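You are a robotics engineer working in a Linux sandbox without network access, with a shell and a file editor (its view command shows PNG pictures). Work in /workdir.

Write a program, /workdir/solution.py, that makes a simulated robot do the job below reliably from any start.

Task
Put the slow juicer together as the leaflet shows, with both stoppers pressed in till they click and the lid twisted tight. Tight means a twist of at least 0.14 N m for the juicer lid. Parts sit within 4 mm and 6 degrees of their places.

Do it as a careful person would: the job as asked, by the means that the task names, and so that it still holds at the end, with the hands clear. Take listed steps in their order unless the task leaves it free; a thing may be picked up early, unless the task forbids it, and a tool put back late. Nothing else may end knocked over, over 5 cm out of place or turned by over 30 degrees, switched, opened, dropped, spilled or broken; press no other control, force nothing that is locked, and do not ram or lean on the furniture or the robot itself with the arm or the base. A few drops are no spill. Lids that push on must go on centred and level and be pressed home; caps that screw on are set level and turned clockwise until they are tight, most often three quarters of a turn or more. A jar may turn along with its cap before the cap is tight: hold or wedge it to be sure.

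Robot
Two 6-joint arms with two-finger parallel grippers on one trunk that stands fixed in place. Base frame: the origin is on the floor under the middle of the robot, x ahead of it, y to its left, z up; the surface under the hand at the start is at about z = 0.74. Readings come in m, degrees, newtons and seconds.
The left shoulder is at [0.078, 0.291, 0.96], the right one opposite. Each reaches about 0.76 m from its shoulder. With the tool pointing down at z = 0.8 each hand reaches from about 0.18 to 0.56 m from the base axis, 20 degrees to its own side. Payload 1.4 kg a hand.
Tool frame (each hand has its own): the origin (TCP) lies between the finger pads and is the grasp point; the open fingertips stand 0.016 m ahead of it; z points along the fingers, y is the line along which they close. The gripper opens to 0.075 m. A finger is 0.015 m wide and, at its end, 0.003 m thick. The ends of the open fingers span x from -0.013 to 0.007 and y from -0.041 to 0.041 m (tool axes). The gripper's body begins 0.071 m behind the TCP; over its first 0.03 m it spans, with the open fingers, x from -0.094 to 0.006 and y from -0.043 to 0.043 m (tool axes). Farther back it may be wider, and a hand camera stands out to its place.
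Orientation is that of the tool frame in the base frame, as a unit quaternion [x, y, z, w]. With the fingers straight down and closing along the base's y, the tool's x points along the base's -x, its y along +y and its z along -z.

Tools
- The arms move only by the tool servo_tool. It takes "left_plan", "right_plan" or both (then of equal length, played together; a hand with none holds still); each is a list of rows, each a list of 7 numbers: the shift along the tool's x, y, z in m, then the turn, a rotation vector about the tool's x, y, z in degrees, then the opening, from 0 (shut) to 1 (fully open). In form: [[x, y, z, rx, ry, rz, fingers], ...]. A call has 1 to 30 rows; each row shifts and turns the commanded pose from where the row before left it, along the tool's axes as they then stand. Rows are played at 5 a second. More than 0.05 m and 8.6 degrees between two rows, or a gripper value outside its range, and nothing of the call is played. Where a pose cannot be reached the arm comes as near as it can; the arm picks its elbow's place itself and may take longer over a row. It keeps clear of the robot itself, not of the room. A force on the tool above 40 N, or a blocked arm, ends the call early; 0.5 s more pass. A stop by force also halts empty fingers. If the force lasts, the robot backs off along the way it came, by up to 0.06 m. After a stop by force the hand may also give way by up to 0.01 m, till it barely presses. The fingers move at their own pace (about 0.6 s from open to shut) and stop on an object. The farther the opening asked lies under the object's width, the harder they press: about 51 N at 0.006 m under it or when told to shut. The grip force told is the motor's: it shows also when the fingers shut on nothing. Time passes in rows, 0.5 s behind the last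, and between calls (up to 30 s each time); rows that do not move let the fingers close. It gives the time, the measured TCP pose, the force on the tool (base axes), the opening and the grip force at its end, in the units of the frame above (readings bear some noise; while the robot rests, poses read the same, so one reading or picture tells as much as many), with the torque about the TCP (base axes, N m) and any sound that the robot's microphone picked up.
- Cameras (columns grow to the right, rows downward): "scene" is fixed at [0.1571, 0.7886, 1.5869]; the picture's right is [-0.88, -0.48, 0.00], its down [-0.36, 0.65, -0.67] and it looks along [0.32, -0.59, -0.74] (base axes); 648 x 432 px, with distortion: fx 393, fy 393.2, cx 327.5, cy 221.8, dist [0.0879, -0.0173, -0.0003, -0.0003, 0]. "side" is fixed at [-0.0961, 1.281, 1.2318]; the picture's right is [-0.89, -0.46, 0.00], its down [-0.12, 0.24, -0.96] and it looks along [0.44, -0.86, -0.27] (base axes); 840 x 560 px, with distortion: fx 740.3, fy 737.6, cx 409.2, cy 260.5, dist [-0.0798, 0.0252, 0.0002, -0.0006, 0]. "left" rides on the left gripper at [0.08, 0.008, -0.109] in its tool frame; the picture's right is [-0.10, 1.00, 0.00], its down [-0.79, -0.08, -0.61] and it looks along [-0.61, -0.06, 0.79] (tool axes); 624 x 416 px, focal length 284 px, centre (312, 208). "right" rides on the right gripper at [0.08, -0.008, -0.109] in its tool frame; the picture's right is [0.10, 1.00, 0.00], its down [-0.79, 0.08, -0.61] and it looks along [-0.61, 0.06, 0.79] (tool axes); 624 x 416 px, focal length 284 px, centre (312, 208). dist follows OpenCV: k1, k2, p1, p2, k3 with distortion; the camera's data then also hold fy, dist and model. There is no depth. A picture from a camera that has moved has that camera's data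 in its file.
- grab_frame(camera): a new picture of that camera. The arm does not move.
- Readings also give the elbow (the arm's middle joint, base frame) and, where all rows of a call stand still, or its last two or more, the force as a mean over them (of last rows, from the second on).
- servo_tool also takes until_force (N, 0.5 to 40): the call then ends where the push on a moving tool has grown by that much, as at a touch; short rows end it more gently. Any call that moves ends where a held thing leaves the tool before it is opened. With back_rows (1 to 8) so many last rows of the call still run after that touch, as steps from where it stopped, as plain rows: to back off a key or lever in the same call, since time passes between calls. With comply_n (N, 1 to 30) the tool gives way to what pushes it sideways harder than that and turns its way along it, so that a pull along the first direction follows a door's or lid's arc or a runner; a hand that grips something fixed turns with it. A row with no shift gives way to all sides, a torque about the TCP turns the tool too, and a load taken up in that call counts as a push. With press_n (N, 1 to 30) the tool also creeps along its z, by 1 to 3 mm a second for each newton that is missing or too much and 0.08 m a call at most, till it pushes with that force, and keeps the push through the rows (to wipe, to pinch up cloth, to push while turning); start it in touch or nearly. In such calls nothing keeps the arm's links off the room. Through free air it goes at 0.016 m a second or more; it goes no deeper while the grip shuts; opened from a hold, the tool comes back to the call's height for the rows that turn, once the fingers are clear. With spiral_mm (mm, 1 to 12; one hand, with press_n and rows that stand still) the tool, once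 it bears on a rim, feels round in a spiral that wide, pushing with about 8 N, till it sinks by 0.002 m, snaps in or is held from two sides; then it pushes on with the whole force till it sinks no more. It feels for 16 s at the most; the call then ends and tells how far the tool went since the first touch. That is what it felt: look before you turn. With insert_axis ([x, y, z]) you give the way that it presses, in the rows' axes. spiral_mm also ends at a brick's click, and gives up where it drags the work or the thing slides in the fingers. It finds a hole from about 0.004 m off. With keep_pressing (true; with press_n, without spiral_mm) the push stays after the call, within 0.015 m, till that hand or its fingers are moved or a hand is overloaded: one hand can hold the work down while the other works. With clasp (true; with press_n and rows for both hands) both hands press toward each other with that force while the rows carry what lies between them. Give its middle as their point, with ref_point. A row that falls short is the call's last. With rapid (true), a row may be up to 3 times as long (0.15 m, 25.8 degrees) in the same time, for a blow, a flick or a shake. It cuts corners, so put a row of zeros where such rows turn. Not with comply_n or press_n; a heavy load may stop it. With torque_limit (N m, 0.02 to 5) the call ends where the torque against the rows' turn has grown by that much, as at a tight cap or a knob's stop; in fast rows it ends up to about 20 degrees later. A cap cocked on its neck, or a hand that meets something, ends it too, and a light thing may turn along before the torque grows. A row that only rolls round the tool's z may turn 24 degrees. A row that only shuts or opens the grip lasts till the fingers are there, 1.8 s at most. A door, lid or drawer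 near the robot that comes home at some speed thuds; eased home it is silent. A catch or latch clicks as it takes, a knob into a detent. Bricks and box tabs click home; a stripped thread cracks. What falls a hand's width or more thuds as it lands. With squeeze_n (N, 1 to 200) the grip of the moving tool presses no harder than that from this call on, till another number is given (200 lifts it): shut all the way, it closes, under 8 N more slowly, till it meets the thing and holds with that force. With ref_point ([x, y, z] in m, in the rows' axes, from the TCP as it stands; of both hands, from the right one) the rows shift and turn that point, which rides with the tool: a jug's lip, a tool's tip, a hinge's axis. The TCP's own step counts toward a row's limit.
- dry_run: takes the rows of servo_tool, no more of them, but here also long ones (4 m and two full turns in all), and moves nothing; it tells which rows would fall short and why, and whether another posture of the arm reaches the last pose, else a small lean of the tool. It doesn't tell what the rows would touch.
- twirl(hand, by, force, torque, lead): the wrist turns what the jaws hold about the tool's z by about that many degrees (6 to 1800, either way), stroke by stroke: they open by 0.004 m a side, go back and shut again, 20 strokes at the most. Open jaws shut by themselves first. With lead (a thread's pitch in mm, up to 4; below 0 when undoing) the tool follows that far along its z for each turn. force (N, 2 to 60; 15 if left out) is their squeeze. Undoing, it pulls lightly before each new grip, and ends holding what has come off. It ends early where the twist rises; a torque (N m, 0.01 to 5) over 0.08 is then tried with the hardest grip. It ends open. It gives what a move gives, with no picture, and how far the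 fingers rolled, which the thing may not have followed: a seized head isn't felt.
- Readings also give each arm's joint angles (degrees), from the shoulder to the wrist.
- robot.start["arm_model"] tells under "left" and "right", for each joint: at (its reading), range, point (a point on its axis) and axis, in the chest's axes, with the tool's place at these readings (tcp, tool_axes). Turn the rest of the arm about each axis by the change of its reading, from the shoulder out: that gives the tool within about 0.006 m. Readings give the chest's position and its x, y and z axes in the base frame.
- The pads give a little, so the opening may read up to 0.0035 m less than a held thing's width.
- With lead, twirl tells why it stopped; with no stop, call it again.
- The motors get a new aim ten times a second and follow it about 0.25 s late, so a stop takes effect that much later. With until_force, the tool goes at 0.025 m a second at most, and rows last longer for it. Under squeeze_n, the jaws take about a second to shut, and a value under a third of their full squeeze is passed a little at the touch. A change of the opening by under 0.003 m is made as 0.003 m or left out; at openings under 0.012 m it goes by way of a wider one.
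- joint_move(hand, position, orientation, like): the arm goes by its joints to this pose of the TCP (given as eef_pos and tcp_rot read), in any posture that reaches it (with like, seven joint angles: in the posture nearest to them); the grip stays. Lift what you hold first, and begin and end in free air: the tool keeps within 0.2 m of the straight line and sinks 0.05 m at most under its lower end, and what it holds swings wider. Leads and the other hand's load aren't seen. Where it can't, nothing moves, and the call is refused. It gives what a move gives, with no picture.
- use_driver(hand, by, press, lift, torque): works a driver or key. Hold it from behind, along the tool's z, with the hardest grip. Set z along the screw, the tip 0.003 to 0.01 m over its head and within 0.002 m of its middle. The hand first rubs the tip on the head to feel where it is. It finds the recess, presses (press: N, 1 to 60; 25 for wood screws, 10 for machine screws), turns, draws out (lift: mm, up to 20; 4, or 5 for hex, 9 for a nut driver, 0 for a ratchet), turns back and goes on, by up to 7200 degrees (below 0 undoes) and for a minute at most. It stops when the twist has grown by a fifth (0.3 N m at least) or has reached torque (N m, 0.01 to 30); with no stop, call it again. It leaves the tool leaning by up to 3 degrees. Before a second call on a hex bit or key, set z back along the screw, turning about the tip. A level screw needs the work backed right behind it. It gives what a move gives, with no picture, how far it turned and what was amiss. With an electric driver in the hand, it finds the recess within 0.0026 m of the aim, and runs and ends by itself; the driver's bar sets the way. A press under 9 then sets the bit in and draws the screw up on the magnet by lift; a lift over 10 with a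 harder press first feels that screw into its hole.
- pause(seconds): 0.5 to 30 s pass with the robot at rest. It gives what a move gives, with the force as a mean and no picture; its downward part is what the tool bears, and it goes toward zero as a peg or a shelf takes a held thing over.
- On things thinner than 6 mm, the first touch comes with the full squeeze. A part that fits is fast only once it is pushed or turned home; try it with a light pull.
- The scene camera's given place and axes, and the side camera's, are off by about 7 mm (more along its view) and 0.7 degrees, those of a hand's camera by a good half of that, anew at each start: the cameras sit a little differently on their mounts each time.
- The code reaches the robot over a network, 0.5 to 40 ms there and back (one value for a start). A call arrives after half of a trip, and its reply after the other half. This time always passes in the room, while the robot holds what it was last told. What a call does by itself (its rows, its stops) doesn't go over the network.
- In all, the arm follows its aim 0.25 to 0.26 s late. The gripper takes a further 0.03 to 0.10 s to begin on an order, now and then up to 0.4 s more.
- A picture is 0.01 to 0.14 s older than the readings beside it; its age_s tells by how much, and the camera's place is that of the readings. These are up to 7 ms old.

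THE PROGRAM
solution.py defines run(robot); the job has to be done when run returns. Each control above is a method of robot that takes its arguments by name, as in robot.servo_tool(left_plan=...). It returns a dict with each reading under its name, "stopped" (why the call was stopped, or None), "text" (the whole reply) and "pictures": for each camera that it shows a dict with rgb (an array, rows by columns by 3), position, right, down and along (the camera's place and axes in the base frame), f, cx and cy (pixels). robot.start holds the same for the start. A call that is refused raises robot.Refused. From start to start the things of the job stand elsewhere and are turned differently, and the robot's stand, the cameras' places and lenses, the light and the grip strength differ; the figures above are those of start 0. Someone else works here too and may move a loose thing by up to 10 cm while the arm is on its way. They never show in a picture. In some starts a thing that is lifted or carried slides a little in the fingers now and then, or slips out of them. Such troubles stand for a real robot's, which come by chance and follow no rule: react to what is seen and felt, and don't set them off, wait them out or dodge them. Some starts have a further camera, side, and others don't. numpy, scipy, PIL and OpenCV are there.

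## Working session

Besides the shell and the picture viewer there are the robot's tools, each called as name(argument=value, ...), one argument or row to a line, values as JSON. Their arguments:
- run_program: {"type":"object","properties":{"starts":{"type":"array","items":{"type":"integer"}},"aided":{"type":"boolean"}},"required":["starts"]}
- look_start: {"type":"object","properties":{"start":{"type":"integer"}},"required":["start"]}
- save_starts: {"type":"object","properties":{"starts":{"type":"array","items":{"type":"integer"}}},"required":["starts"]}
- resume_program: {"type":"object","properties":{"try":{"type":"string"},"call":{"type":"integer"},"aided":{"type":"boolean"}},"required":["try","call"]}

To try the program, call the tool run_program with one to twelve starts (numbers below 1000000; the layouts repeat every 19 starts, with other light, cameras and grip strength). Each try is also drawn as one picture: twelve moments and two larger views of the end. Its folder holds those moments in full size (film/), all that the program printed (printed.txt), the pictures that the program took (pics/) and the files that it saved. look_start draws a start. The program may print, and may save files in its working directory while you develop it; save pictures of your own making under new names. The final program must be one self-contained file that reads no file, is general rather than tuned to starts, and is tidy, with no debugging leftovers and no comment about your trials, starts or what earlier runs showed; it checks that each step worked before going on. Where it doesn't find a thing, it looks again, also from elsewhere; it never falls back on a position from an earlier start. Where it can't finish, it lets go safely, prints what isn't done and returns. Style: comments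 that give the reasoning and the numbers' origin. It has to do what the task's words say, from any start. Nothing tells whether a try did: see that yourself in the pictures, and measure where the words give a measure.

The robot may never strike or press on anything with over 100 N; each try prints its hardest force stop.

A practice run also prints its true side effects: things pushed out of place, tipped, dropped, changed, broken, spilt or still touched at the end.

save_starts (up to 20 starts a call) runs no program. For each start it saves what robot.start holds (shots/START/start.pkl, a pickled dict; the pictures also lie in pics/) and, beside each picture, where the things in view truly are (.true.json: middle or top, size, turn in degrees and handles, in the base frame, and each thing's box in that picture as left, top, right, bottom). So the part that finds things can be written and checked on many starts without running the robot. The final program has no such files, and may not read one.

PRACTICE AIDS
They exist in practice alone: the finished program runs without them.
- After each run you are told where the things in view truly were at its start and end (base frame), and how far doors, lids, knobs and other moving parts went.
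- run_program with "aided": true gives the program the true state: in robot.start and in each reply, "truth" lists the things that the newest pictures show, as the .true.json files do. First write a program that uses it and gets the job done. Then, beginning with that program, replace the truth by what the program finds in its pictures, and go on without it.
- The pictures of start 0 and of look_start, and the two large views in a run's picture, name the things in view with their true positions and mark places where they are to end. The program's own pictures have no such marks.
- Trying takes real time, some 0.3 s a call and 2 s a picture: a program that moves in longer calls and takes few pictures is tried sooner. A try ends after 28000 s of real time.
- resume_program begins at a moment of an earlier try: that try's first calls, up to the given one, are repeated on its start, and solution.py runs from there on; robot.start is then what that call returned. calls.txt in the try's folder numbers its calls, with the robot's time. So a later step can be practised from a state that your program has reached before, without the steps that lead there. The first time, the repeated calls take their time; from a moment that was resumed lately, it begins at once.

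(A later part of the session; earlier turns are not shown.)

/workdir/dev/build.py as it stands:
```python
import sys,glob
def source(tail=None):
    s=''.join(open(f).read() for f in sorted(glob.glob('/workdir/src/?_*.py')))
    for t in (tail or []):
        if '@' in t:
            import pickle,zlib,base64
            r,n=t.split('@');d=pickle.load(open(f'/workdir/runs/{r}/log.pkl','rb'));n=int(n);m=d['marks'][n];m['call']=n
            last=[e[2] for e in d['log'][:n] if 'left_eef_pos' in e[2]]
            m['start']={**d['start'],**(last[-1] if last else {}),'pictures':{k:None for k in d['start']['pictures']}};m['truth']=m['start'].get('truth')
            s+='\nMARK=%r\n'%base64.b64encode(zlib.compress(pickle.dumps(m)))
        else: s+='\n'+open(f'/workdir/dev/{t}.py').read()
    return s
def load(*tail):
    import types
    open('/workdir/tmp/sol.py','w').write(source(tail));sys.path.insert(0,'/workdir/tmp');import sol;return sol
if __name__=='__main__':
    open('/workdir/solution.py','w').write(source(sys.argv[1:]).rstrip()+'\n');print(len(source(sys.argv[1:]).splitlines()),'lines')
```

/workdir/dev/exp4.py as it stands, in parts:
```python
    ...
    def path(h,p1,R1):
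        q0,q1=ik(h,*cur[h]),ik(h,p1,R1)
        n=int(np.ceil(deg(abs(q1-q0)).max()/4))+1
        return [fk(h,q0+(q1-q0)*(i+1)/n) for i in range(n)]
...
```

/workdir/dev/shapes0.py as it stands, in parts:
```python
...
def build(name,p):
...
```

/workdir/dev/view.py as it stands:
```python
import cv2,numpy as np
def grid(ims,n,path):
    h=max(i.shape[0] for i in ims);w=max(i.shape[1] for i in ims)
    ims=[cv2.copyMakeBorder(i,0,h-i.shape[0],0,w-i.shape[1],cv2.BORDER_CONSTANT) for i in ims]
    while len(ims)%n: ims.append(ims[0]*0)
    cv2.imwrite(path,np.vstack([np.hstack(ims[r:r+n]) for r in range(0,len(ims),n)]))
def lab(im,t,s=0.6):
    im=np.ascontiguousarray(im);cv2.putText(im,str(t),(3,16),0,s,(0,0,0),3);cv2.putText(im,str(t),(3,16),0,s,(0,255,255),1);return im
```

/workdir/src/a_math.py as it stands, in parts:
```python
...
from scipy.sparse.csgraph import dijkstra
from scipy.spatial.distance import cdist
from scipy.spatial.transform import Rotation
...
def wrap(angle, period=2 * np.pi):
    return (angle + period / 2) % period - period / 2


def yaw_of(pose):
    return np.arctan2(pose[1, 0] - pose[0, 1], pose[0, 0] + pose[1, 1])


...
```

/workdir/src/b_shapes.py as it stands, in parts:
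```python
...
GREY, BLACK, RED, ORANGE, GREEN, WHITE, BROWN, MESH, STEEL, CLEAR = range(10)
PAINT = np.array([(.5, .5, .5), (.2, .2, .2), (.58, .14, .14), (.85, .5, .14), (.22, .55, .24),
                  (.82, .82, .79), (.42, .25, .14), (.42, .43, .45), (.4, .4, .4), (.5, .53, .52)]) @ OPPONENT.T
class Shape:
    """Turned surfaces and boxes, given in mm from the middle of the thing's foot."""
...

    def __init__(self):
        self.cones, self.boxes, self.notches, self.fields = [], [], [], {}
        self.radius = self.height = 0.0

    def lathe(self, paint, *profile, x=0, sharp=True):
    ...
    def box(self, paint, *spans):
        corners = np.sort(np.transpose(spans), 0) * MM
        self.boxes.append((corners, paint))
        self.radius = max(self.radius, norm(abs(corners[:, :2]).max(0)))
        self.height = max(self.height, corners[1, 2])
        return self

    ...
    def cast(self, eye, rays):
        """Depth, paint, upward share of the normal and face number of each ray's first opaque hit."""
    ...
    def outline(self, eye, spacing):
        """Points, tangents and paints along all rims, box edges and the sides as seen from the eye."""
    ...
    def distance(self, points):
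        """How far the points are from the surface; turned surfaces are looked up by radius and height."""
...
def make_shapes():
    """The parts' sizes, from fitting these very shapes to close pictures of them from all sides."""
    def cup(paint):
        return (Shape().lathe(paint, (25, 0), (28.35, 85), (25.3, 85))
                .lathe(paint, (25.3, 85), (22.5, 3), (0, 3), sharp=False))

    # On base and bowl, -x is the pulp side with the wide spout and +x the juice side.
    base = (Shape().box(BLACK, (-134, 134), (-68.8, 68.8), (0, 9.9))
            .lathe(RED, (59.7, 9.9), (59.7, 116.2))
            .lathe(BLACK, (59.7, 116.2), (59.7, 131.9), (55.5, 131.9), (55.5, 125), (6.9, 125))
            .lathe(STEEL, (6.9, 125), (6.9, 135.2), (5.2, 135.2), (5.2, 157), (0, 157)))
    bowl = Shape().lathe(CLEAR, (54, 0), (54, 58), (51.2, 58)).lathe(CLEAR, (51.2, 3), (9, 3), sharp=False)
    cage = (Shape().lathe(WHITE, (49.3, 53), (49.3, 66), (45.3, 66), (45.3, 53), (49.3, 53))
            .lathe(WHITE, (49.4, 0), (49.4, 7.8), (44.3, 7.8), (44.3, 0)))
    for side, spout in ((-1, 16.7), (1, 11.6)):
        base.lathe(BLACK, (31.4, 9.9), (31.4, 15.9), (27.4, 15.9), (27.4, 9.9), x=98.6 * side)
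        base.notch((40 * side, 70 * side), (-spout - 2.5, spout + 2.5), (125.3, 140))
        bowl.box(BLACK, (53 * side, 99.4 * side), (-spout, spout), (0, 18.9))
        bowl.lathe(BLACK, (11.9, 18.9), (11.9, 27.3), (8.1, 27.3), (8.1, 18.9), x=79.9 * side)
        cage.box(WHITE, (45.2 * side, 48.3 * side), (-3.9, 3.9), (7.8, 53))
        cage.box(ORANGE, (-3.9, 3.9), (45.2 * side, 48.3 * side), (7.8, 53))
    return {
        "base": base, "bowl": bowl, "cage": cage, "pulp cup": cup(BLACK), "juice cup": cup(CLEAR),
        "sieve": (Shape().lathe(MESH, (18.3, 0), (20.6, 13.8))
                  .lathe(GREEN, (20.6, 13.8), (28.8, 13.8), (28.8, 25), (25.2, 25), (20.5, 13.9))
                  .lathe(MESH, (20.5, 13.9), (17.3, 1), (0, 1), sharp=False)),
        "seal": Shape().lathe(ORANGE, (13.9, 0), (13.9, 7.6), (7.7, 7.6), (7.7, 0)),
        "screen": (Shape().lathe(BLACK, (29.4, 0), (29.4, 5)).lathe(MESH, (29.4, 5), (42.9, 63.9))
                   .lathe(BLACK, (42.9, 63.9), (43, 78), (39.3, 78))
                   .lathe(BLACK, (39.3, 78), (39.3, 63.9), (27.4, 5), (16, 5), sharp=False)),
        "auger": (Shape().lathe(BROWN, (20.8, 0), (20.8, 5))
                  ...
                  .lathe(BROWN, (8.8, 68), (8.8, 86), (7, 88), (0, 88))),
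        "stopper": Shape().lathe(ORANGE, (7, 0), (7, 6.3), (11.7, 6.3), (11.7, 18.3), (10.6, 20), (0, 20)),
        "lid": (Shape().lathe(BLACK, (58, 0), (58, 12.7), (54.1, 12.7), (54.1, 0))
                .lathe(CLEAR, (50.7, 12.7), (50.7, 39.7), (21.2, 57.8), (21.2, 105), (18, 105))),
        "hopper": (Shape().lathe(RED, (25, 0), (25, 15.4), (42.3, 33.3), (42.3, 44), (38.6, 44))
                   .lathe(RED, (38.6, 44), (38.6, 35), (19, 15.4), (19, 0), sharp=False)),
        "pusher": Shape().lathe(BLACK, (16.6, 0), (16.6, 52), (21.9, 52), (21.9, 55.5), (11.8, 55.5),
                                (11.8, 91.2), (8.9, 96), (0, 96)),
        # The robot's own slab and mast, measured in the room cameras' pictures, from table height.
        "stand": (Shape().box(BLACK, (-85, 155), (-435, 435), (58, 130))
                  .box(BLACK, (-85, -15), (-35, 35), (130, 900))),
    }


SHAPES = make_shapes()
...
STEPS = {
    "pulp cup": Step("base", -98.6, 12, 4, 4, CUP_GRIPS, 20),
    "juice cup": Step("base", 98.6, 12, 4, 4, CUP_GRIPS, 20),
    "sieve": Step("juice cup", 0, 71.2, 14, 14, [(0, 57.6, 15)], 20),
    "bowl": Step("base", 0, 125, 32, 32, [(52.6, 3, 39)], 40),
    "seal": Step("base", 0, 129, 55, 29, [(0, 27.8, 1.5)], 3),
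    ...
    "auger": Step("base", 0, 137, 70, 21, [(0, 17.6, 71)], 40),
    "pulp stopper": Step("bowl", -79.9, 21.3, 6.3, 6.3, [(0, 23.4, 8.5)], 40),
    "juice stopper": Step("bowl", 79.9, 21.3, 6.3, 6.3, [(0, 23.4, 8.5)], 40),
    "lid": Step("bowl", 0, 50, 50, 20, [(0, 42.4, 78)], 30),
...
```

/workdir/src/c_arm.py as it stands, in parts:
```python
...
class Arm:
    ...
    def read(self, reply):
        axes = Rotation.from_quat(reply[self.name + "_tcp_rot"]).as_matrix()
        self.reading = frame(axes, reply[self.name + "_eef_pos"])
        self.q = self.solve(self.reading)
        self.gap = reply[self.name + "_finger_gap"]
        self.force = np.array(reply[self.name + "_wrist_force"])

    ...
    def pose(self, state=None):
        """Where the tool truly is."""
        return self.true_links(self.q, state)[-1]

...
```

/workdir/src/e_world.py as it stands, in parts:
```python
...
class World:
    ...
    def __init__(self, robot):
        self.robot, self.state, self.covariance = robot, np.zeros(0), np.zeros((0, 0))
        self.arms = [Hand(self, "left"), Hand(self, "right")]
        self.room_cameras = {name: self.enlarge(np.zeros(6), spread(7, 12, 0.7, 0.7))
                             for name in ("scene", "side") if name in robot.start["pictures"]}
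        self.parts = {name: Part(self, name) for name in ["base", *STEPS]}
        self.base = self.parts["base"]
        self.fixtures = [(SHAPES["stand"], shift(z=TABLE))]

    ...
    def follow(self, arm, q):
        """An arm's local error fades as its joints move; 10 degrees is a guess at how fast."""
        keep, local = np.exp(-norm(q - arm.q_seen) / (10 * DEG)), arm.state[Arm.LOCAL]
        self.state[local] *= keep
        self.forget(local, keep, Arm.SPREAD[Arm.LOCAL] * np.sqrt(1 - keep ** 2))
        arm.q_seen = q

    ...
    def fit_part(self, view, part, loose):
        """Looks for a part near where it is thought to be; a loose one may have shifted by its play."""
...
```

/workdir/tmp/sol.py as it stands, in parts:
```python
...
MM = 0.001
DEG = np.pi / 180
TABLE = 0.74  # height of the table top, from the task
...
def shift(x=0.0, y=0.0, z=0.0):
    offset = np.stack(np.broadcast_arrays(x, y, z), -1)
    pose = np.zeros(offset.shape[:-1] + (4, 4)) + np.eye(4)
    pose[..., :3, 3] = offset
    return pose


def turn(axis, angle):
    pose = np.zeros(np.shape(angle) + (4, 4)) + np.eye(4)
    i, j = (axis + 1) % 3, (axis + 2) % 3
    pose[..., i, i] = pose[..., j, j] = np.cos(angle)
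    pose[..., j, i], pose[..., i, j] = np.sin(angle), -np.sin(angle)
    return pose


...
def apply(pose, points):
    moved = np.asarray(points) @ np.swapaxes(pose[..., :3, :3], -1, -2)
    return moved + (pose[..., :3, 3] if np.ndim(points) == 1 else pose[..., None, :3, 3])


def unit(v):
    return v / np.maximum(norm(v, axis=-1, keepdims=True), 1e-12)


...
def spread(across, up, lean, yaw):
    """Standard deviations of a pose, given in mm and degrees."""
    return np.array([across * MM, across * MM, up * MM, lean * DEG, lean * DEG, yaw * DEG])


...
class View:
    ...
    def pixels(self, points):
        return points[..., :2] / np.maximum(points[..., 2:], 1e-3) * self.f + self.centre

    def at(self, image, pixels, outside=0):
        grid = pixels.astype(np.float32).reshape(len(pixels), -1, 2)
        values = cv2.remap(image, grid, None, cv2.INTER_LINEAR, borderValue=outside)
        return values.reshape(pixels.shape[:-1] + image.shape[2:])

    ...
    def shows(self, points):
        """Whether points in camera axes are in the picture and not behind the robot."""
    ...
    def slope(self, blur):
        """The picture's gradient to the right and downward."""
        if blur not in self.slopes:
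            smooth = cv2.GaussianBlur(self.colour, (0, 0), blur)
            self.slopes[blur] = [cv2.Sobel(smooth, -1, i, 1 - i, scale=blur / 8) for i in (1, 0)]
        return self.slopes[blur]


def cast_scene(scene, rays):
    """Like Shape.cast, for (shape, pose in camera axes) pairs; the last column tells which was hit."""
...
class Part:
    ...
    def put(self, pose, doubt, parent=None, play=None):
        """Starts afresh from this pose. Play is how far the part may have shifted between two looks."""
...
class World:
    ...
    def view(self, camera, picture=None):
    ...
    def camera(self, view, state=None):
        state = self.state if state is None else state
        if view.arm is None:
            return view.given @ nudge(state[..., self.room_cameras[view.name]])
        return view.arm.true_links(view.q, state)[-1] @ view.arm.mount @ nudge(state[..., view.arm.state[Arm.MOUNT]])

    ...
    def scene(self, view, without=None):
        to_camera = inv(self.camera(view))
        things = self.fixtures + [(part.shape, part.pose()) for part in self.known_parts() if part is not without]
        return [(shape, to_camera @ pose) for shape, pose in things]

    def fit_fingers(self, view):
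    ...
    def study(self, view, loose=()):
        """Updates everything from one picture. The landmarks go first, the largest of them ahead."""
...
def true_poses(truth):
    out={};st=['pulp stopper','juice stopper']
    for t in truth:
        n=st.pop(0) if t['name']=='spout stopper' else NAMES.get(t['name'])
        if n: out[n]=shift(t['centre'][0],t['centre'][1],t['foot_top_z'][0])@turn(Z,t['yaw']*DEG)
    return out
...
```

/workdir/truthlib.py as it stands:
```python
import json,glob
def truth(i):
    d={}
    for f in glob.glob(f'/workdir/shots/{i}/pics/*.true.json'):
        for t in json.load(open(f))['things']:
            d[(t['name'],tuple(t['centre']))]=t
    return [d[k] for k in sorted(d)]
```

View /workdir/tmp/a.png

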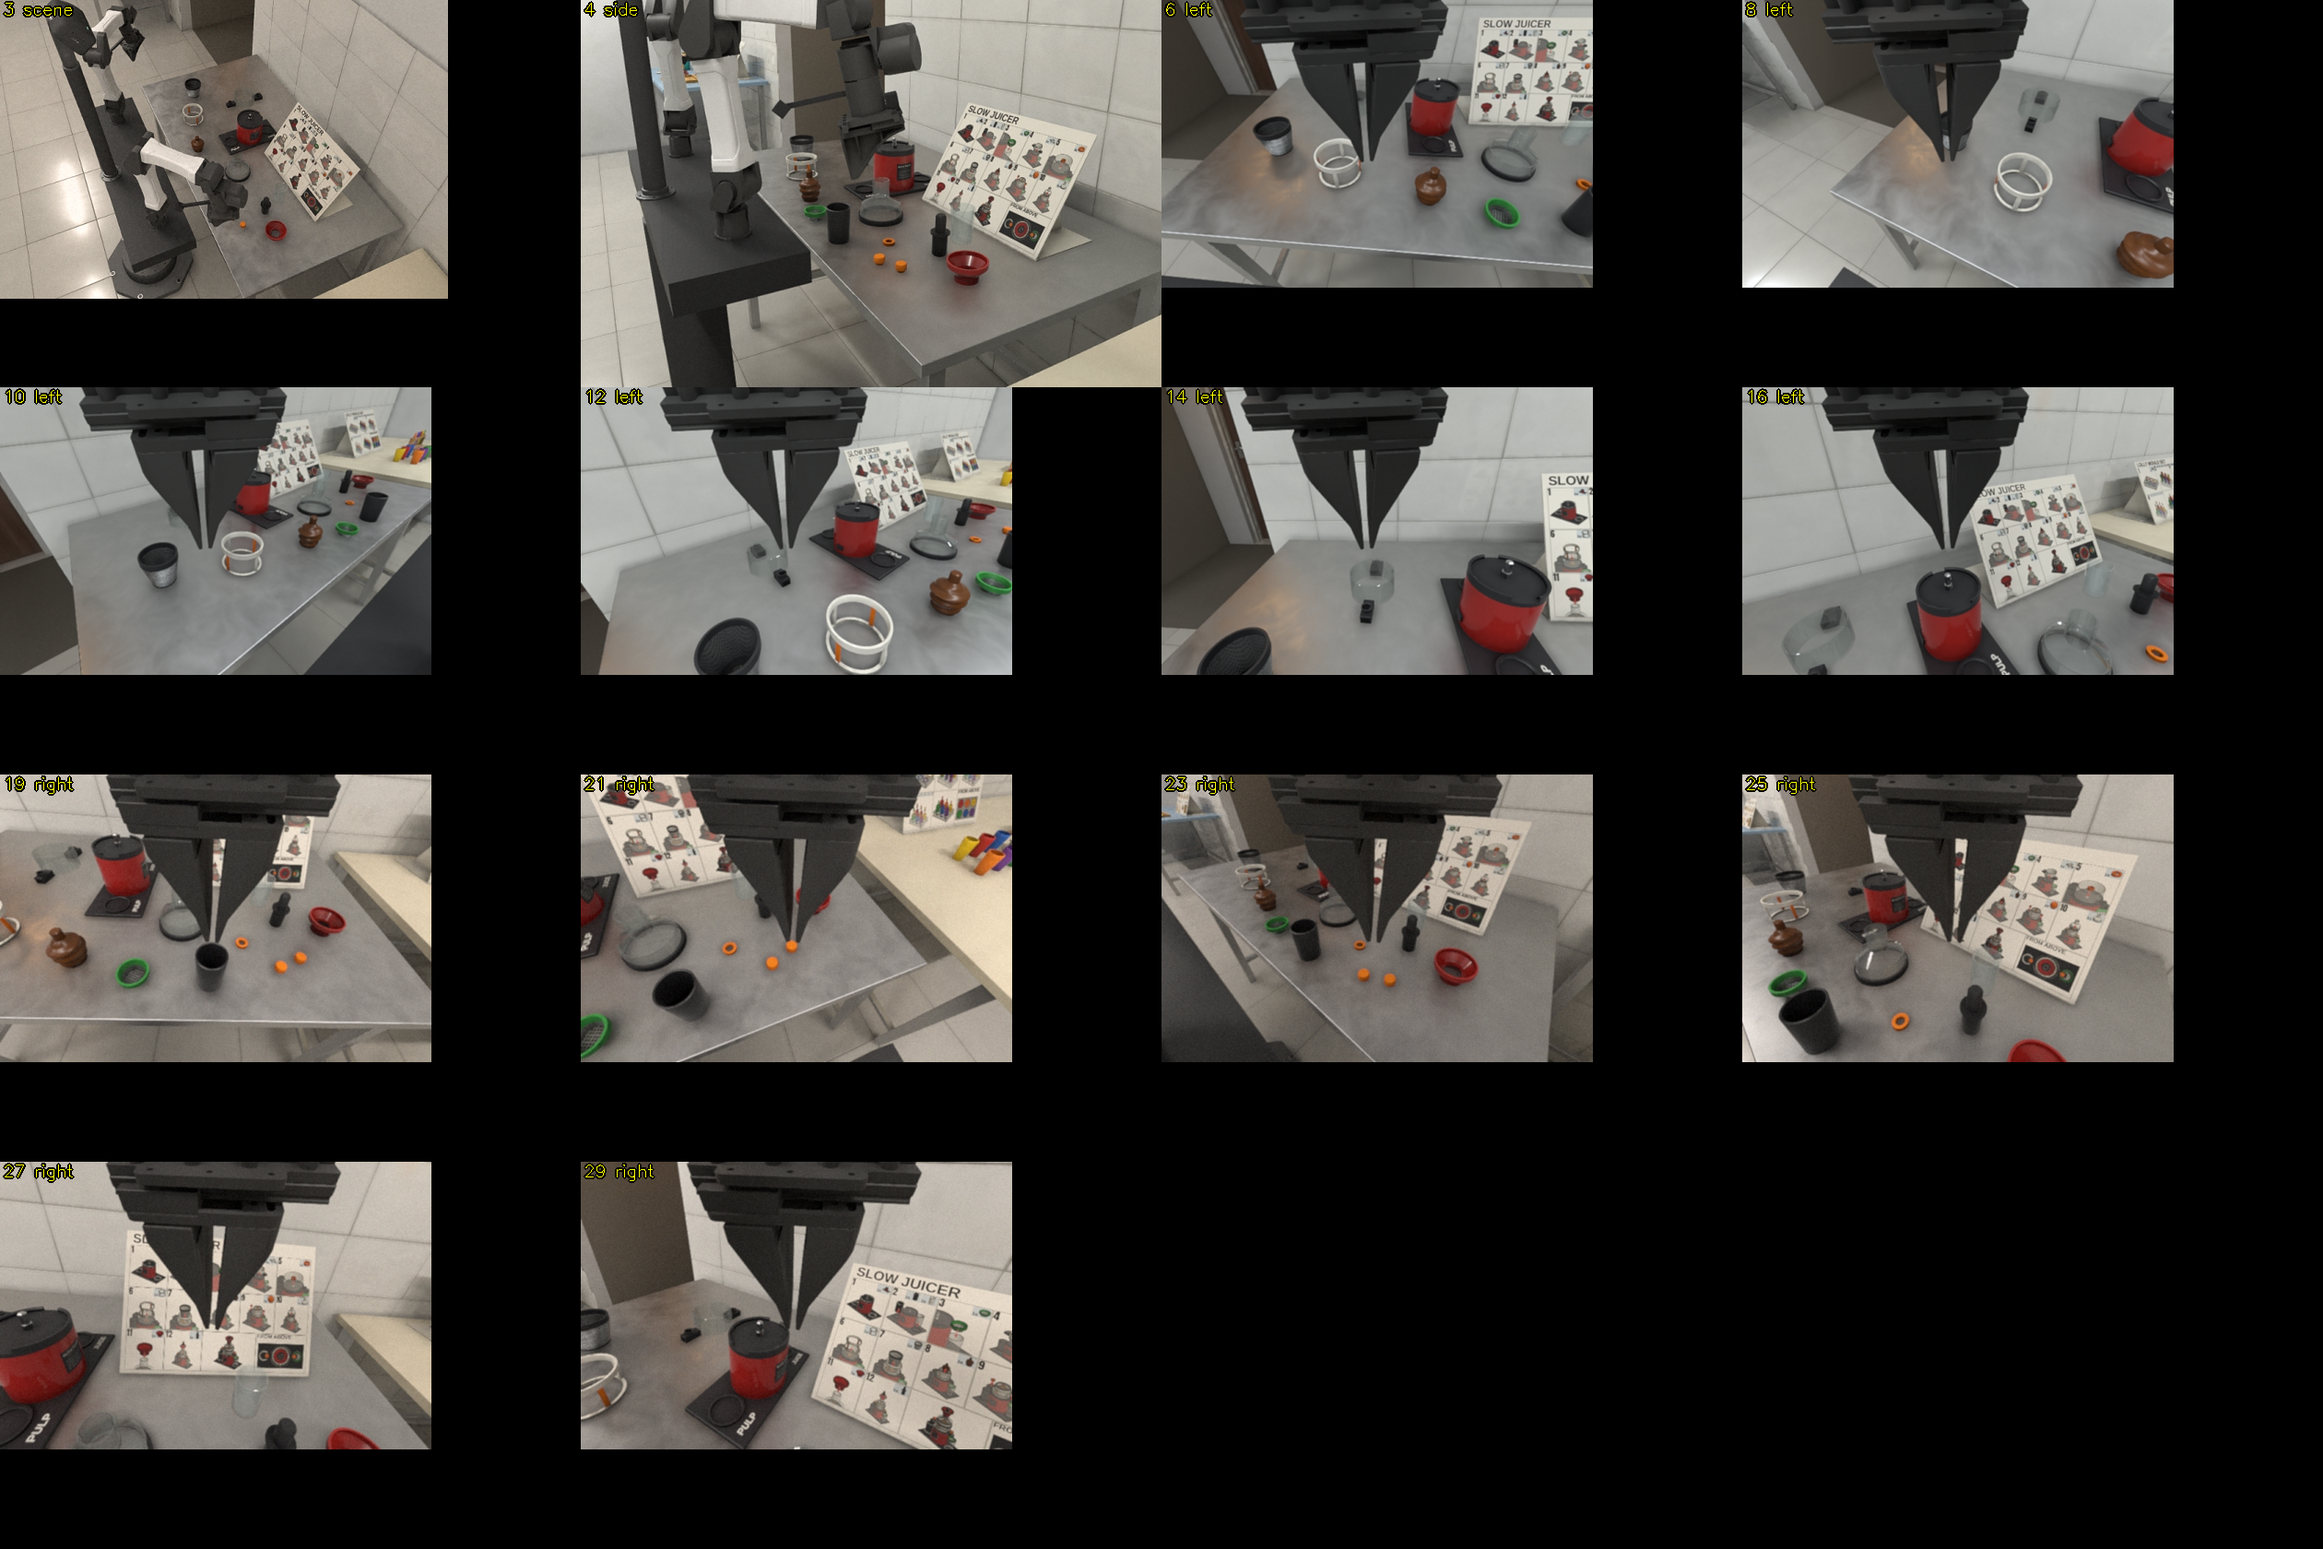

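```bash
cd /workdir; cat > dev/replay.py <<'EOF'
import sys,pickle,glob,cv2,numpy as np
sys.path.insert(0,'/workdir/dev');sys.path.insert(0,'/workdir')
class Fake:
    def __init__(s,start): s.start=start
def survey(S,start):
    """world + views from a recorded survey"""
    d=pickle.load(open(glob.glob(f'/workdir/runs/01[78]_start{start}/log.pkl')[0],'rb'))
    W=S.World(Fake(d['start']));views=[];truth={}
    for h in W.arms:
        W.fit_fingers(W.view(h.name,d['start']['pictures'][h.name]))
    for t in d['start']['truth']: truth[(t['name'],tuple(t['centre']))]=t
    for n,k,r in d['log']:
        if 'left_eef_pos' in r:
            for h in W.arms: h.read(r)
        for t in r.get('truth') or []: truth[(t['name'],tuple(t['centre']))]=t
        for c,p in r['pictures'].items():
            p=dict(p,rgb=cv2.imdecode(p['rgb'],1));v=W.view(c,p);v.rgb=p['rgb'];views.append(v)
    return W,views,list(truth.values())
EOF
cat > dev/t7.py <<'EOF'
from replay import *
import build;S=build.load('aid');from sol import *
from view import *
import truthlib
for i in range(19):
    for t in truthlib.truth(i):
        if 'leaflet' in t['name'] and i<4: print({k:v for k,v in t.items() if k!='box'})
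ims=[];tops=[]
for st in (37,34,27):
    W,views,truth=survey(S,st)
    for n,T in true_poses(truth).items(): W.parts[n].put(T,spread(1,.15,.15,1))
    for v in views: W.study(v)
    L=[t for t in truthlib.truth(st%19) if 'leaflet' in t['name']]
    print(st,L and (L[0]['centre'],L[0]['yaw']))
    if L:
        P=shift(*L[0]['centre'][:2],TABLE)@turn(Z,L[0]['yaw']*DEG)
        pickle.dump((P,[(W.camera(v),v.f,v.centre,v.rgb,v.name) for v in views]),open(f'tmp/leaf{st}.pkl','wb'))
    g=np.stack(np.meshgrid(np.arange(-150,150.),np.arange(90,-90.,-1),[10.]),-1)[:,:,0]*MM
    acc=[]
    for v in views:
        p=apply(inv(W.camera(v))@W.base.pose(),g.reshape(-1,3));uv=v.pixels(p);ok=v.shows(p)
        hit=cast_scene(W.scene(v),unit(p))[:,0];ok&=hit>norm(p,axis=1)-.012
        c=v.at(v.rgb,uv.reshape(180,300,2)).astype(float);c[~ok.reshape(180,300)]=np.nan;acc.append(c)
    tops.append(cv2.resize(np.nan_to_num(np.nanmean(acc,0)).astype(np.uint8)[:,:,::-1],None,fx=2,fy=2))
grid(tops,3,'tmp/a.png')
EOF
timeout 300 python3 dev/t7.py 2>&1 | grep -v Warn
```

```text
  tops.append(cv2.resize(np.nan_to_num(np.nanmean(acc,0)).astype(np.uint8)[:,:,::-1],None,fx=2,fy=2))
{'name': 'juicer leaflet', 'centre': [0.71, -0.307, 0.873], 'size': [0.42, 0.193, 0.265], 'yaw': -91.0, 'tilt': 0, 'foot_top_z': [0.74, 1.005]}
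37 []
34 []
27 []
```

View /workdir/tmp/a.png

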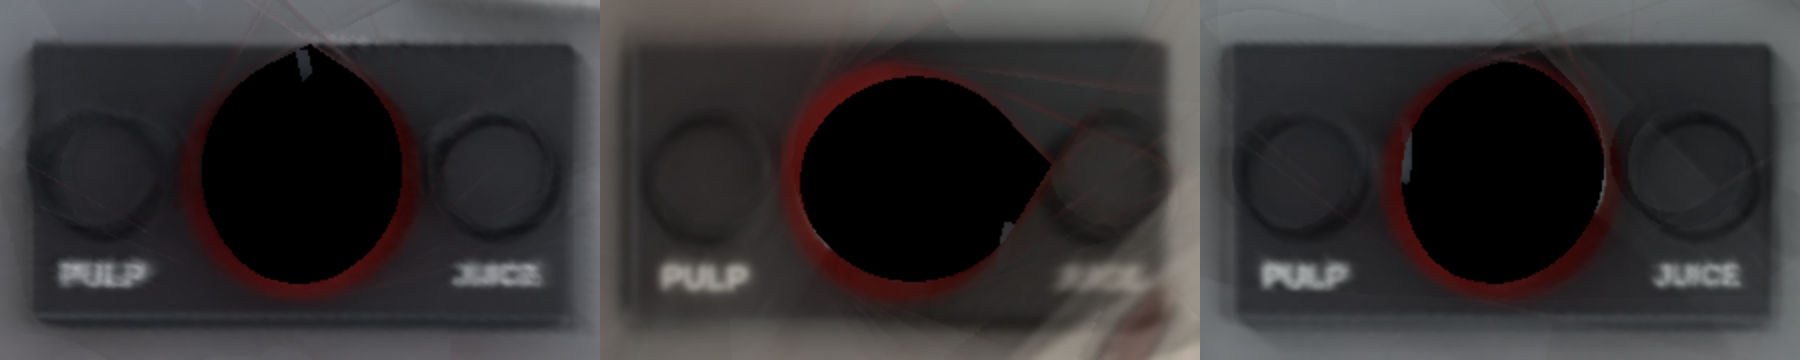

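```bash
cd /workdir; cat > dev/t8.py <<'EOF'
from replay import *
import build;S=build.load('aid');from sol import *
from view import *
ims=[]
for st in range(19,38):
    d=pickle.load(open(glob.glob(f'/workdir/runs/01[78]_start{st}/log.pkl')[0],'rb'))
    L={tuple(t['centre'])+(t['yaw'],)+tuple(t['size']) for r in [d['start']]+[e[2] for e in d['log']] for t in r.get('truth') or [] if 'leaflet' in t['name']}
    print(st,L)
W,views,truth=survey(S,37)
for n,T in true_poses(truth).items(): W.parts[n].put(T,spread(1,.15,.15,1))
for v in views: W.study(v)
P=shift(.718,-.155,TABLE)@turn(Z,-89*DEG)
# front face: hinge on the table at y0, leaning back
for lean,y0 in ((22,-96),):
  for v in views:
    g=np.stack(np.meshgrid(np.arange(-240,240.),[0.],np.arange(320,-20.,-1),indexing='ij'),-1)[:,0].transpose(1,0,2)*MM
    p=apply(inv(W.camera(v))@P@shift(0,y0*MM,0)@turn(X,-lean*DEG),g.reshape(-1,3))
    if v.shows(p).mean()>.55: ims.append(lab(v.at(v.rgb,v.pixels(p).reshape(340,480,2))[:,:,::-1],v.name))
grid(ims[:6],3,'tmp/a.png')
EOF
timeout 300 python3 dev/t8.py 2>&1 | grep -v Warn
```

```text
19 set()
20 {(0.827, -0.168, 0.873, -88.0, 0.42, 0.193, 0.265)}
21 {(0.71, -0.307, 0.873, -91.0, 0.42, 0.193, 0.265)}
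22 set()
23 {(0.77, -0.183, 0.873, -82.0, 0.42, 0.193, 0.265)}
24 {(0.747, -0.189, 0.873, -90.0, 0.42, 0.193, 0.265)}
25 {(0.845, -0.202, 0.873, -90.0, 0.42, 0.193, 0.265)}
26 {(0.836, -0.134, 0.873, -94.0, 0.42, 0.193, 0.265)}
27 {(0.729, -0.249, 0.873, -83.0, 0.42, 0.193, 0.265)}
28 {(0.844, -0.295, 0.873, -91.0, 0.42, 0.193, 0.265)}
29 {(0.783, -0.178, 0.873, -70.0, 0.42, 0.193, 0.265)}
30 {(0.779, -0.239, 0.873, -91.0, 0.42, 0.193, 0.265)}
31 set()
32 {(0.86, -0.172, 0.873, -94.0, 0.42, 0.193, 0.265)}
33 {(0.791, -0.139, 0.873, -86.0, 0.42, 0.193, 0.265)}
34 {(0.743, -0.287, 0.873, -88.0, 0.42, 0.193, 0.265)}
35 {(0.721, -0.215, 0.873, -89.0, 0.42, 0.193, 0.265)}
36 {(0.775, -0.216, 0.873, -93.0, 0.42, 0.193, 0.265)}
37 {(0.718, -0.155, 0.873, -89.0, 0.42, 0.193, 0.265)}
```

View /workdir/tmp/a.png

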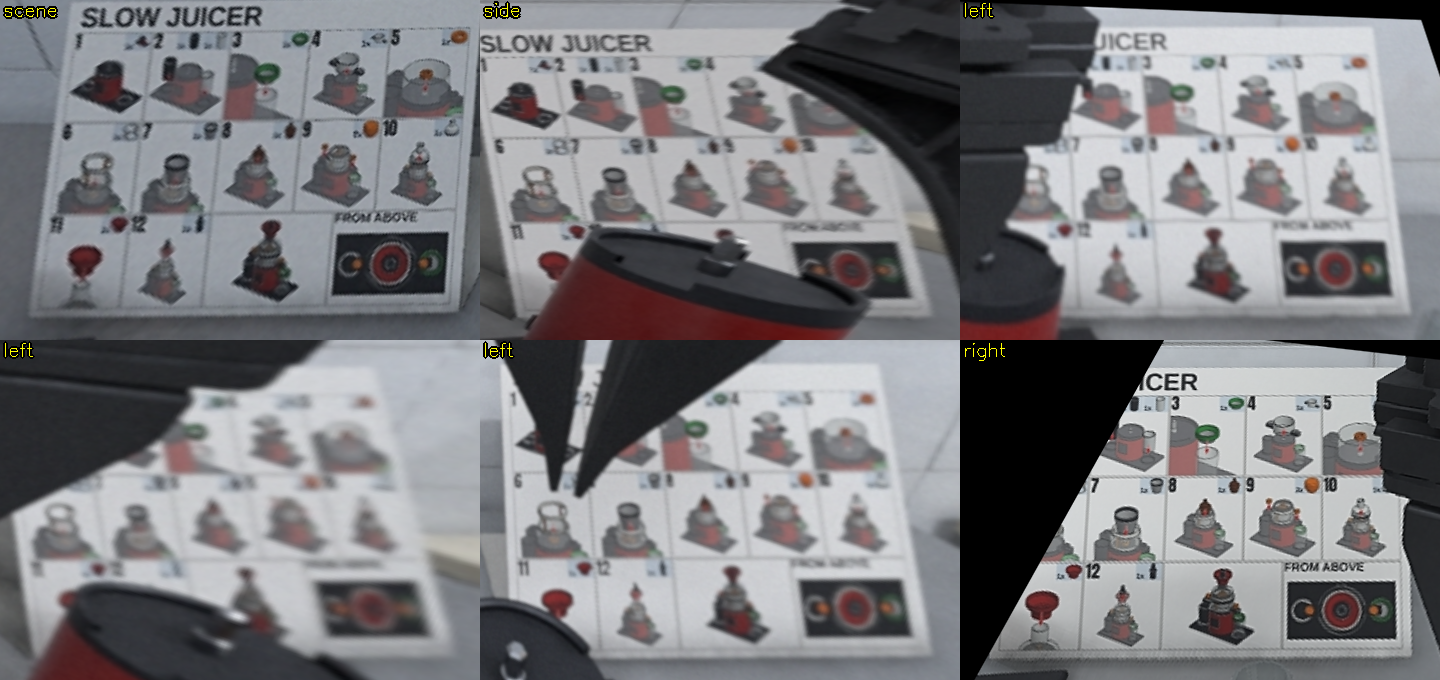

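```bash
cd /workdir; cat > dev/t8.py <<'EOF'
from replay import *
import build;S=build.load('aid');from sol import *
from view import *
ims=[]
g=np.stack(np.meshgrid(np.arange(-240,240.),[0.],np.arange(340,-20.,-1),indexing='ij'),-1)[:,0].transpose(1,0,2)*MM
for st in (37,21,35):
  W,views,truth=survey(S,st)
  for n,T in true_poses(truth).items(): W.parts[n].put(T,spread(1,.15,.15,1))
  for v in views: W.study(v)
  t=[t for t in truth if 'leaflet' in t['name']][0];P=shift(*t['centre'][:2],TABLE)@turn(Z,t['yaw']*DEG)
  cams=[inv(W.camera(v)) for v in views]
  def stack(lean,y0,g):
    out=[]
    for v,c in zip(views,cams):
        p=apply(c@P@shift(0,y0*MM,0)@turn(X,-lean*DEG),g.reshape(-1,3));ok=v.shows(p)
        if ok.mean()>.45:
            a=v.at(v.colour,v.pixels(p).reshape(*g.shape[:2],2))[...,0].copy();a[~ok.reshape(a.shape)]=np.nan;out.append(a/np.nanmedian(a))
    return np.array(out)
  res=sorted((np.nanmean(np.nanvar(stack(l,y,g[50:330:4,40:440:4]),0)),l,y) for l in range(26,42,2) for y in range(-104,-84,4))
  print(st,res[:3]);a=np.nanmedian(stack(*res[0][1:],g),0);ims.append(cv2.cvtColor(np.clip(np.nan_to_num(a)*200,0,255).astype(np.uint8),cv2.COLOR_GRAY2BGR))
grid(ims,3,'tmp/a.png')
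EOF
timeout 400 python3 -W ignore dev/t8.py 2>&1
```

```text
37 [(np.float32(0.02315793), 30, -100), (np.float32(0.024828684), 30, -96), (np.float32(0.02580355), 28, -92)]
21 [(np.float32(0.010895491), 30, -96), (np.float32(0.0112842405), 30, -100), (np.float32(0.014000176), 28, -92)]
35 [(np.float32(0.017033707), 30, -100), (np.float32(0.019046161), 28, -96), (np.float32(0.02169587), 30, -104)]
```

View /workdir/tmp/a.png

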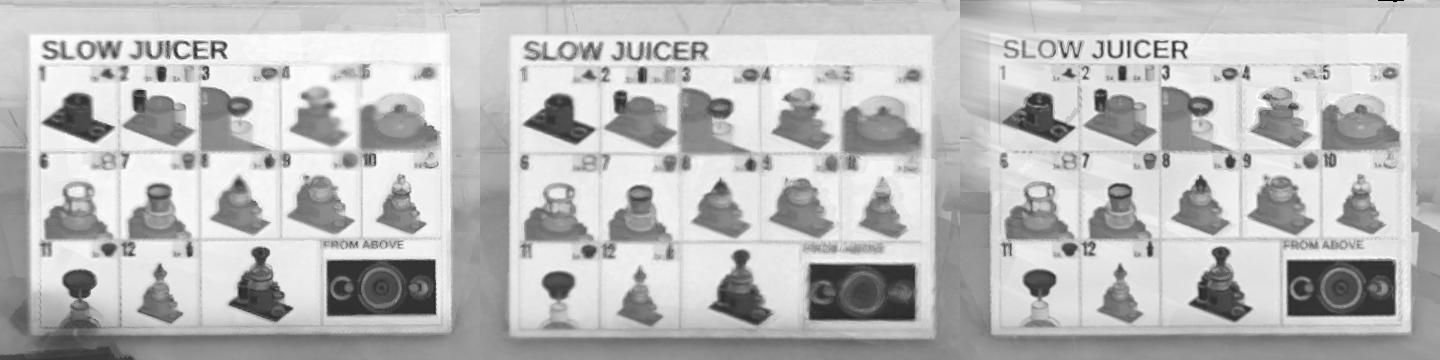

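```bash
cd /workdir; python3 - <<'EOF'
import re
p='src/b_shapes.py';s=open(p).read()
s=s.replace("""    def __init__(self):
        self.cones, self.boxes, self.notches, self.fields = [], [], [], {}
        self.radius = self.height = 0.0
""","""    def __init__(self, lean=0, yaws=(0,)):
        self.cones, self.boxes, self.notches, self.fields = [], [], [], {}
        self.radius = self.height = 0.0
        self.stance = turn(X, -lean * DEG)  # how it stands on the table
        self.yaws = np.array(yaws) * DEG  # the turns at which it looks different
""")
s=s.replace("base = (Shape().box","base = (Shape(yaws=range(0, 180, 10)).box")
s=s.replace("bowl = Shape().lathe","bowl = Shape(yaws=range(0, 180, 10)).lathe")
s=s.replace("cage = (Shape().lathe","cage = (Shape(yaws=range(0, 180, 20)).lathe")
s=s.replace("""        # The robot's own slab""","""        # The leaflet leans back and faces the robot. Its black panel tells it from the walls.
        "leaflet": (Shape(lean=30, yaws=range(-130, -49, 5)).box(WHITE, (-210, 210), (0, 4), (4, 306))
                    .box(BLACK, (87, 195), (-0.5, 0), (23, 80))),
        # The robot's own slab""")
open(p,'w').write(s)
p='src/e_world.py';s=open(p).read()
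s=s.replace('for name in ["base", *STEPS]}','for name in ["base", "leaflet", *STEPS]}')
open(p,'w').write(s)
EOF
cat > src/e_xfind.py <<'EOF'

# ---------------------------------------------------------------------------
# Finding a thing anywhere on the table.
# ---------------------------------------------------------------------------

WHOLE_TABLE = np.array([(0.1, -0.75), (0.95, 0.75)])  # a little more than the arms can reach
# Weights of brightness, the two colour differences and edge strength. Shadows make brightness the least sure.
WEIGHTS = np.array([0.6, 1, 1, 0.12], np.float32)


def unexplained(world, view):
    """The picture's colours and edge strength, and a last channel that is 0 where something known is seen."""
    size, rows, columns = 4, *view.covered.shape
    pixels = np.stack(np.meshgrid(np.arange(1.5, columns, size), np.arange(1.5, rows, size)), -1)
    rays = unit(np.dstack([(pixels - view.centre) / view.f, np.ones(pixels.shape[:2])]))
    known = np.isfinite(cast_scene(world.scene(view), rays.reshape(-1, 3))[:, 0]).reshape(rays.shape[:2])
    known = cv2.resize(known.astype(np.uint8), (columns, rows), interpolation=cv2.INTER_NEAREST)
    free = 1 - cv2.dilate(known | view.covered | view.own_hand, np.ones((5, 5), np.uint8)).astype(np.float32)
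    edge = sum(np.sum(slope ** 2, 2) for slope in view.slope(1.0))
    edge /= edge + 9 * np.median(edge)  # half strength at three times the picture's grain
    return np.dstack([view.colour, edge]) * WEIGHTS * free[..., None], free


def expected(shape, pose, points, eyes, blur):
    """What the eyes would see toward these points, on average, if the shape stood at that pose."""
    total = 0
    for eye in apply(inv(pose), eyes):
        rays = unit(apply(inv(pose), points.reshape(-1, 3)) - eye)
        rims, _, paints = shape.outline(eye, blur)
        off = np.full(len(rays), np.inf)
        if CLEAR in paints:
            off = cKDTree(unit(rims[paints == CLEAR] - eye)).query(rays)[0] * norm(eye)
        total += np.c_[PAINT[shape.cast(eye, rays)[:, 1].astype(int)], np.exp(-0.5 * (off / blur) ** 2)]
    return (total * WEIGHTS / len(eyes)).astype(np.float32).reshape(*points.shape[:-1], 4)


def candidates(world, shape, views, area, count):
    """The likeliest poses of a standing thing, each with a vote from 0 to 1.

    All pictures are laid onto a few level planes and averaged. What truly is there stays sharp in that
    average and the rest smears out, so it can be matched with the same average made from the shape."""
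    cell = np.clip(shape.radius / 12, 2.5 * MM, 10 * MM)
    levels = np.linspace(2 * MM, shape.height * shape.stance[Z, Z] - 1 * MM, 4)
    reach = int(shape.radius / cell) + 4

    def planes(xs, ys):
        return np.stack(np.meshgrid(levels, xs, ys, indexing="ij"), -1)[..., [1, 2, 0]]

    places = planes(*(np.arange(low - reach * cell, high + reach * cell, cell) for low, high in area.T))
    places = (places + [0, 0, TABLE]).astype(np.float32)
    total, weight, eyes = 0, 0, []
    for view in views:
        camera = world.camera(view)
        eyes.append(camera[:3, 3] - [*area.mean(0), TABLE])
        pixels = view.pixels(apply(inv(camera).astype(np.float32), places)).reshape(-1, places.shape[2], 2)
        features, free = unexplained(world, view)
        total, weight = total + view.at(features, pixels), weight + view.at(free, pixels)
    # One picture's worth of bare table goes in too, so that a place seen by few counts for less.
    bare = np.float32([*PAINT[GREY], 0.2]) * WEIGHTS
    seen = ((total + 0.5 * bare) / (weight[..., None] + 0.5)).reshape(*places.shape[:-1], 4)
    channels = 4 if any(cone[5] == CLEAR for cone in shape.cones) else 3
    seen, window, votes = seen[..., :channels], planes(*[np.arange(-reach, reach + 1) * cell] * 2), []
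    for yaw in shape.yaws:
        pose = turn(Z, yaw) @ shape.stance
        model = expected(shape, pose, window, np.array(eyes[::len(eyes) // 5 + 1]), cell)[..., :channels]
        near = shape.distance(apply(inv(pose), window.reshape(-1, 3))).reshape(window.shape[:-1]) < 4 * cell
        alike = apart = 0
        for plane, pattern, mask in zip(seen, model, near.any(0, keepdims=True).astype(np.float32).repeat(4, 0)):
            pattern = (pattern - np.average(pattern.reshape(-1, channels), 0, mask.ravel())) * mask[..., None]
            alike += sum(cv2.filter2D(plane[..., k], -1, pattern[..., k]) for k in range(channels))
            apart += (np.sum(pattern ** 2) + cv2.filter2D(np.sum(plane ** 2, 2), -1, mask)
                      - np.sum(cv2.filter2D(plane, -1, mask) ** 2, 2) / mask.sum())
        votes.append(2 * alike / apart)
    yaws, votes = shape.yaws[np.argmax(votes, 0)], np.max(votes, 0)
    found, spots = [], places[0, ..., :2]
    votes[np.any((spots < area[0]) | (spots > area[1]), -1)] = -1
    for _ in range(count):
        best = np.unravel_index(votes.argmax(), votes.shape)
        found.append((votes[best], shift(*spots[best], TABLE) @ turn(Z, yaws[best]) @ shape.stance))
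        votes[norm(spots - spots[best], axis=-1) < max(0.6 * shape.radius, 0.02)] = -1
    return found
EOF
sed -i 's/^from scipy.spatial.distance import cdist/from scipy.spatial import cKDTree\nfrom scipy.spatial.distance import cdist/' src/a_math.py
cat > dev/t9.py <<'EOF'
from replay import *
import build,time;S=build.load('aid');from sol import *
ORDER=['base','leaflet','hopper','cage','lid','screen','pulp cup','auger','sieve','bowl','pusher','seal','pulp stopper','juice stopper','juice cup']
for st in map(int,sys.argv[1:]):
    W,views,truth=survey(S,st);T=true_poses(truth);t0=time.time();line=''
    for t in truth:
        if 'leaflet' in t['name']: T['leaflet']=shift(*t['centre'][:2],TABLE)@turn(Z,t['yaw']*DEG)@shift(y=-.098)@SHAPES['leaflet'].stance
    for n in ORDER:
        if n not in T: continue
        p=W.parts[n];t1=time.time();c=candidates(W,p.shape,views,WHOLE_TABLE,4)
        d=[min(norm(P[:2,3]-T[m][:2,3]) for m in T if m==n or 'stopper' in m and 'stopper' in n) for _,P in c];k=int(np.argmin(d))
        if d[0]<.03: k=0
        other=max([v for (v,_),e in zip(c,d) if e>.03]+[0])
        line+=' %s:%s%.2f/%.2f %.0fmm'%(n[:7],'' if k==0 and d[0]<.03 else 'RANK%d '%k,c[k][0],other,d[k]*1000)+(' %.0fdeg'%(wrap(yaw_of(c[k][1])-yaw_of(T[n]),np.pi)/DEG) if len(p.shape.yaws)>1 else '')
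        p.put(T[n],spread(2,.15,.15,1))
        if n!='leaflet':
          for v in views:
            if v.arm: W.follow(v.arm,v.q)
            W.fit_part(v,p,False)
    print(st,'%.0fs'%(time.time()-t0),line,flush=True)
EOF
timeout 500 python3 -W ignore dev/t9.py 34 21 2>&1
```

```text
34 20s  base:0.64/0.32 8mm -11deg leaflet:RANK3 0.34/0.52 331mm -42deg hopper:0.61/0.37 5mm cage:0.38/0.26 5mm -5deg lid:0.47/0.20 1mm screen:0.80/0.64 1mm pulp cu:0.81/0.63 1mm auger:0.63/0.42 2mm sieve:0.59/0.16 2mm bowl:0.55/0.34 2mm 2deg pusher:0.81/0.42 4mm seal:0.75/0.64 1mm pulp st:0.87/0.13 3mm juice s:0.86/0.13 3mm juice c:RANK1 0.14/0.16 4mm
21 19s  base:0.73/0.36 8mm 2deg leaflet:RANK2 0.45/0.54 799mm -29deg hopper:0.63/0.00 3mm cage:0.29/0.23 7mm -11deg lid:0.51/0.17 2mm screen:0.76/0.55 3mm pulp cu:0.72/0.57 1mm auger:0.46/0.39 4mm sieve:0.66/0.15 1mm bowl:0.62/0.37 4mm -4deg pusher:0.75/0.37 1mm seal:0.69/0.58 1mm pulp st:0.85/0.06 1mm juice s:0.85/0.06 1mm juice c:0.34/0.16 1mm
```

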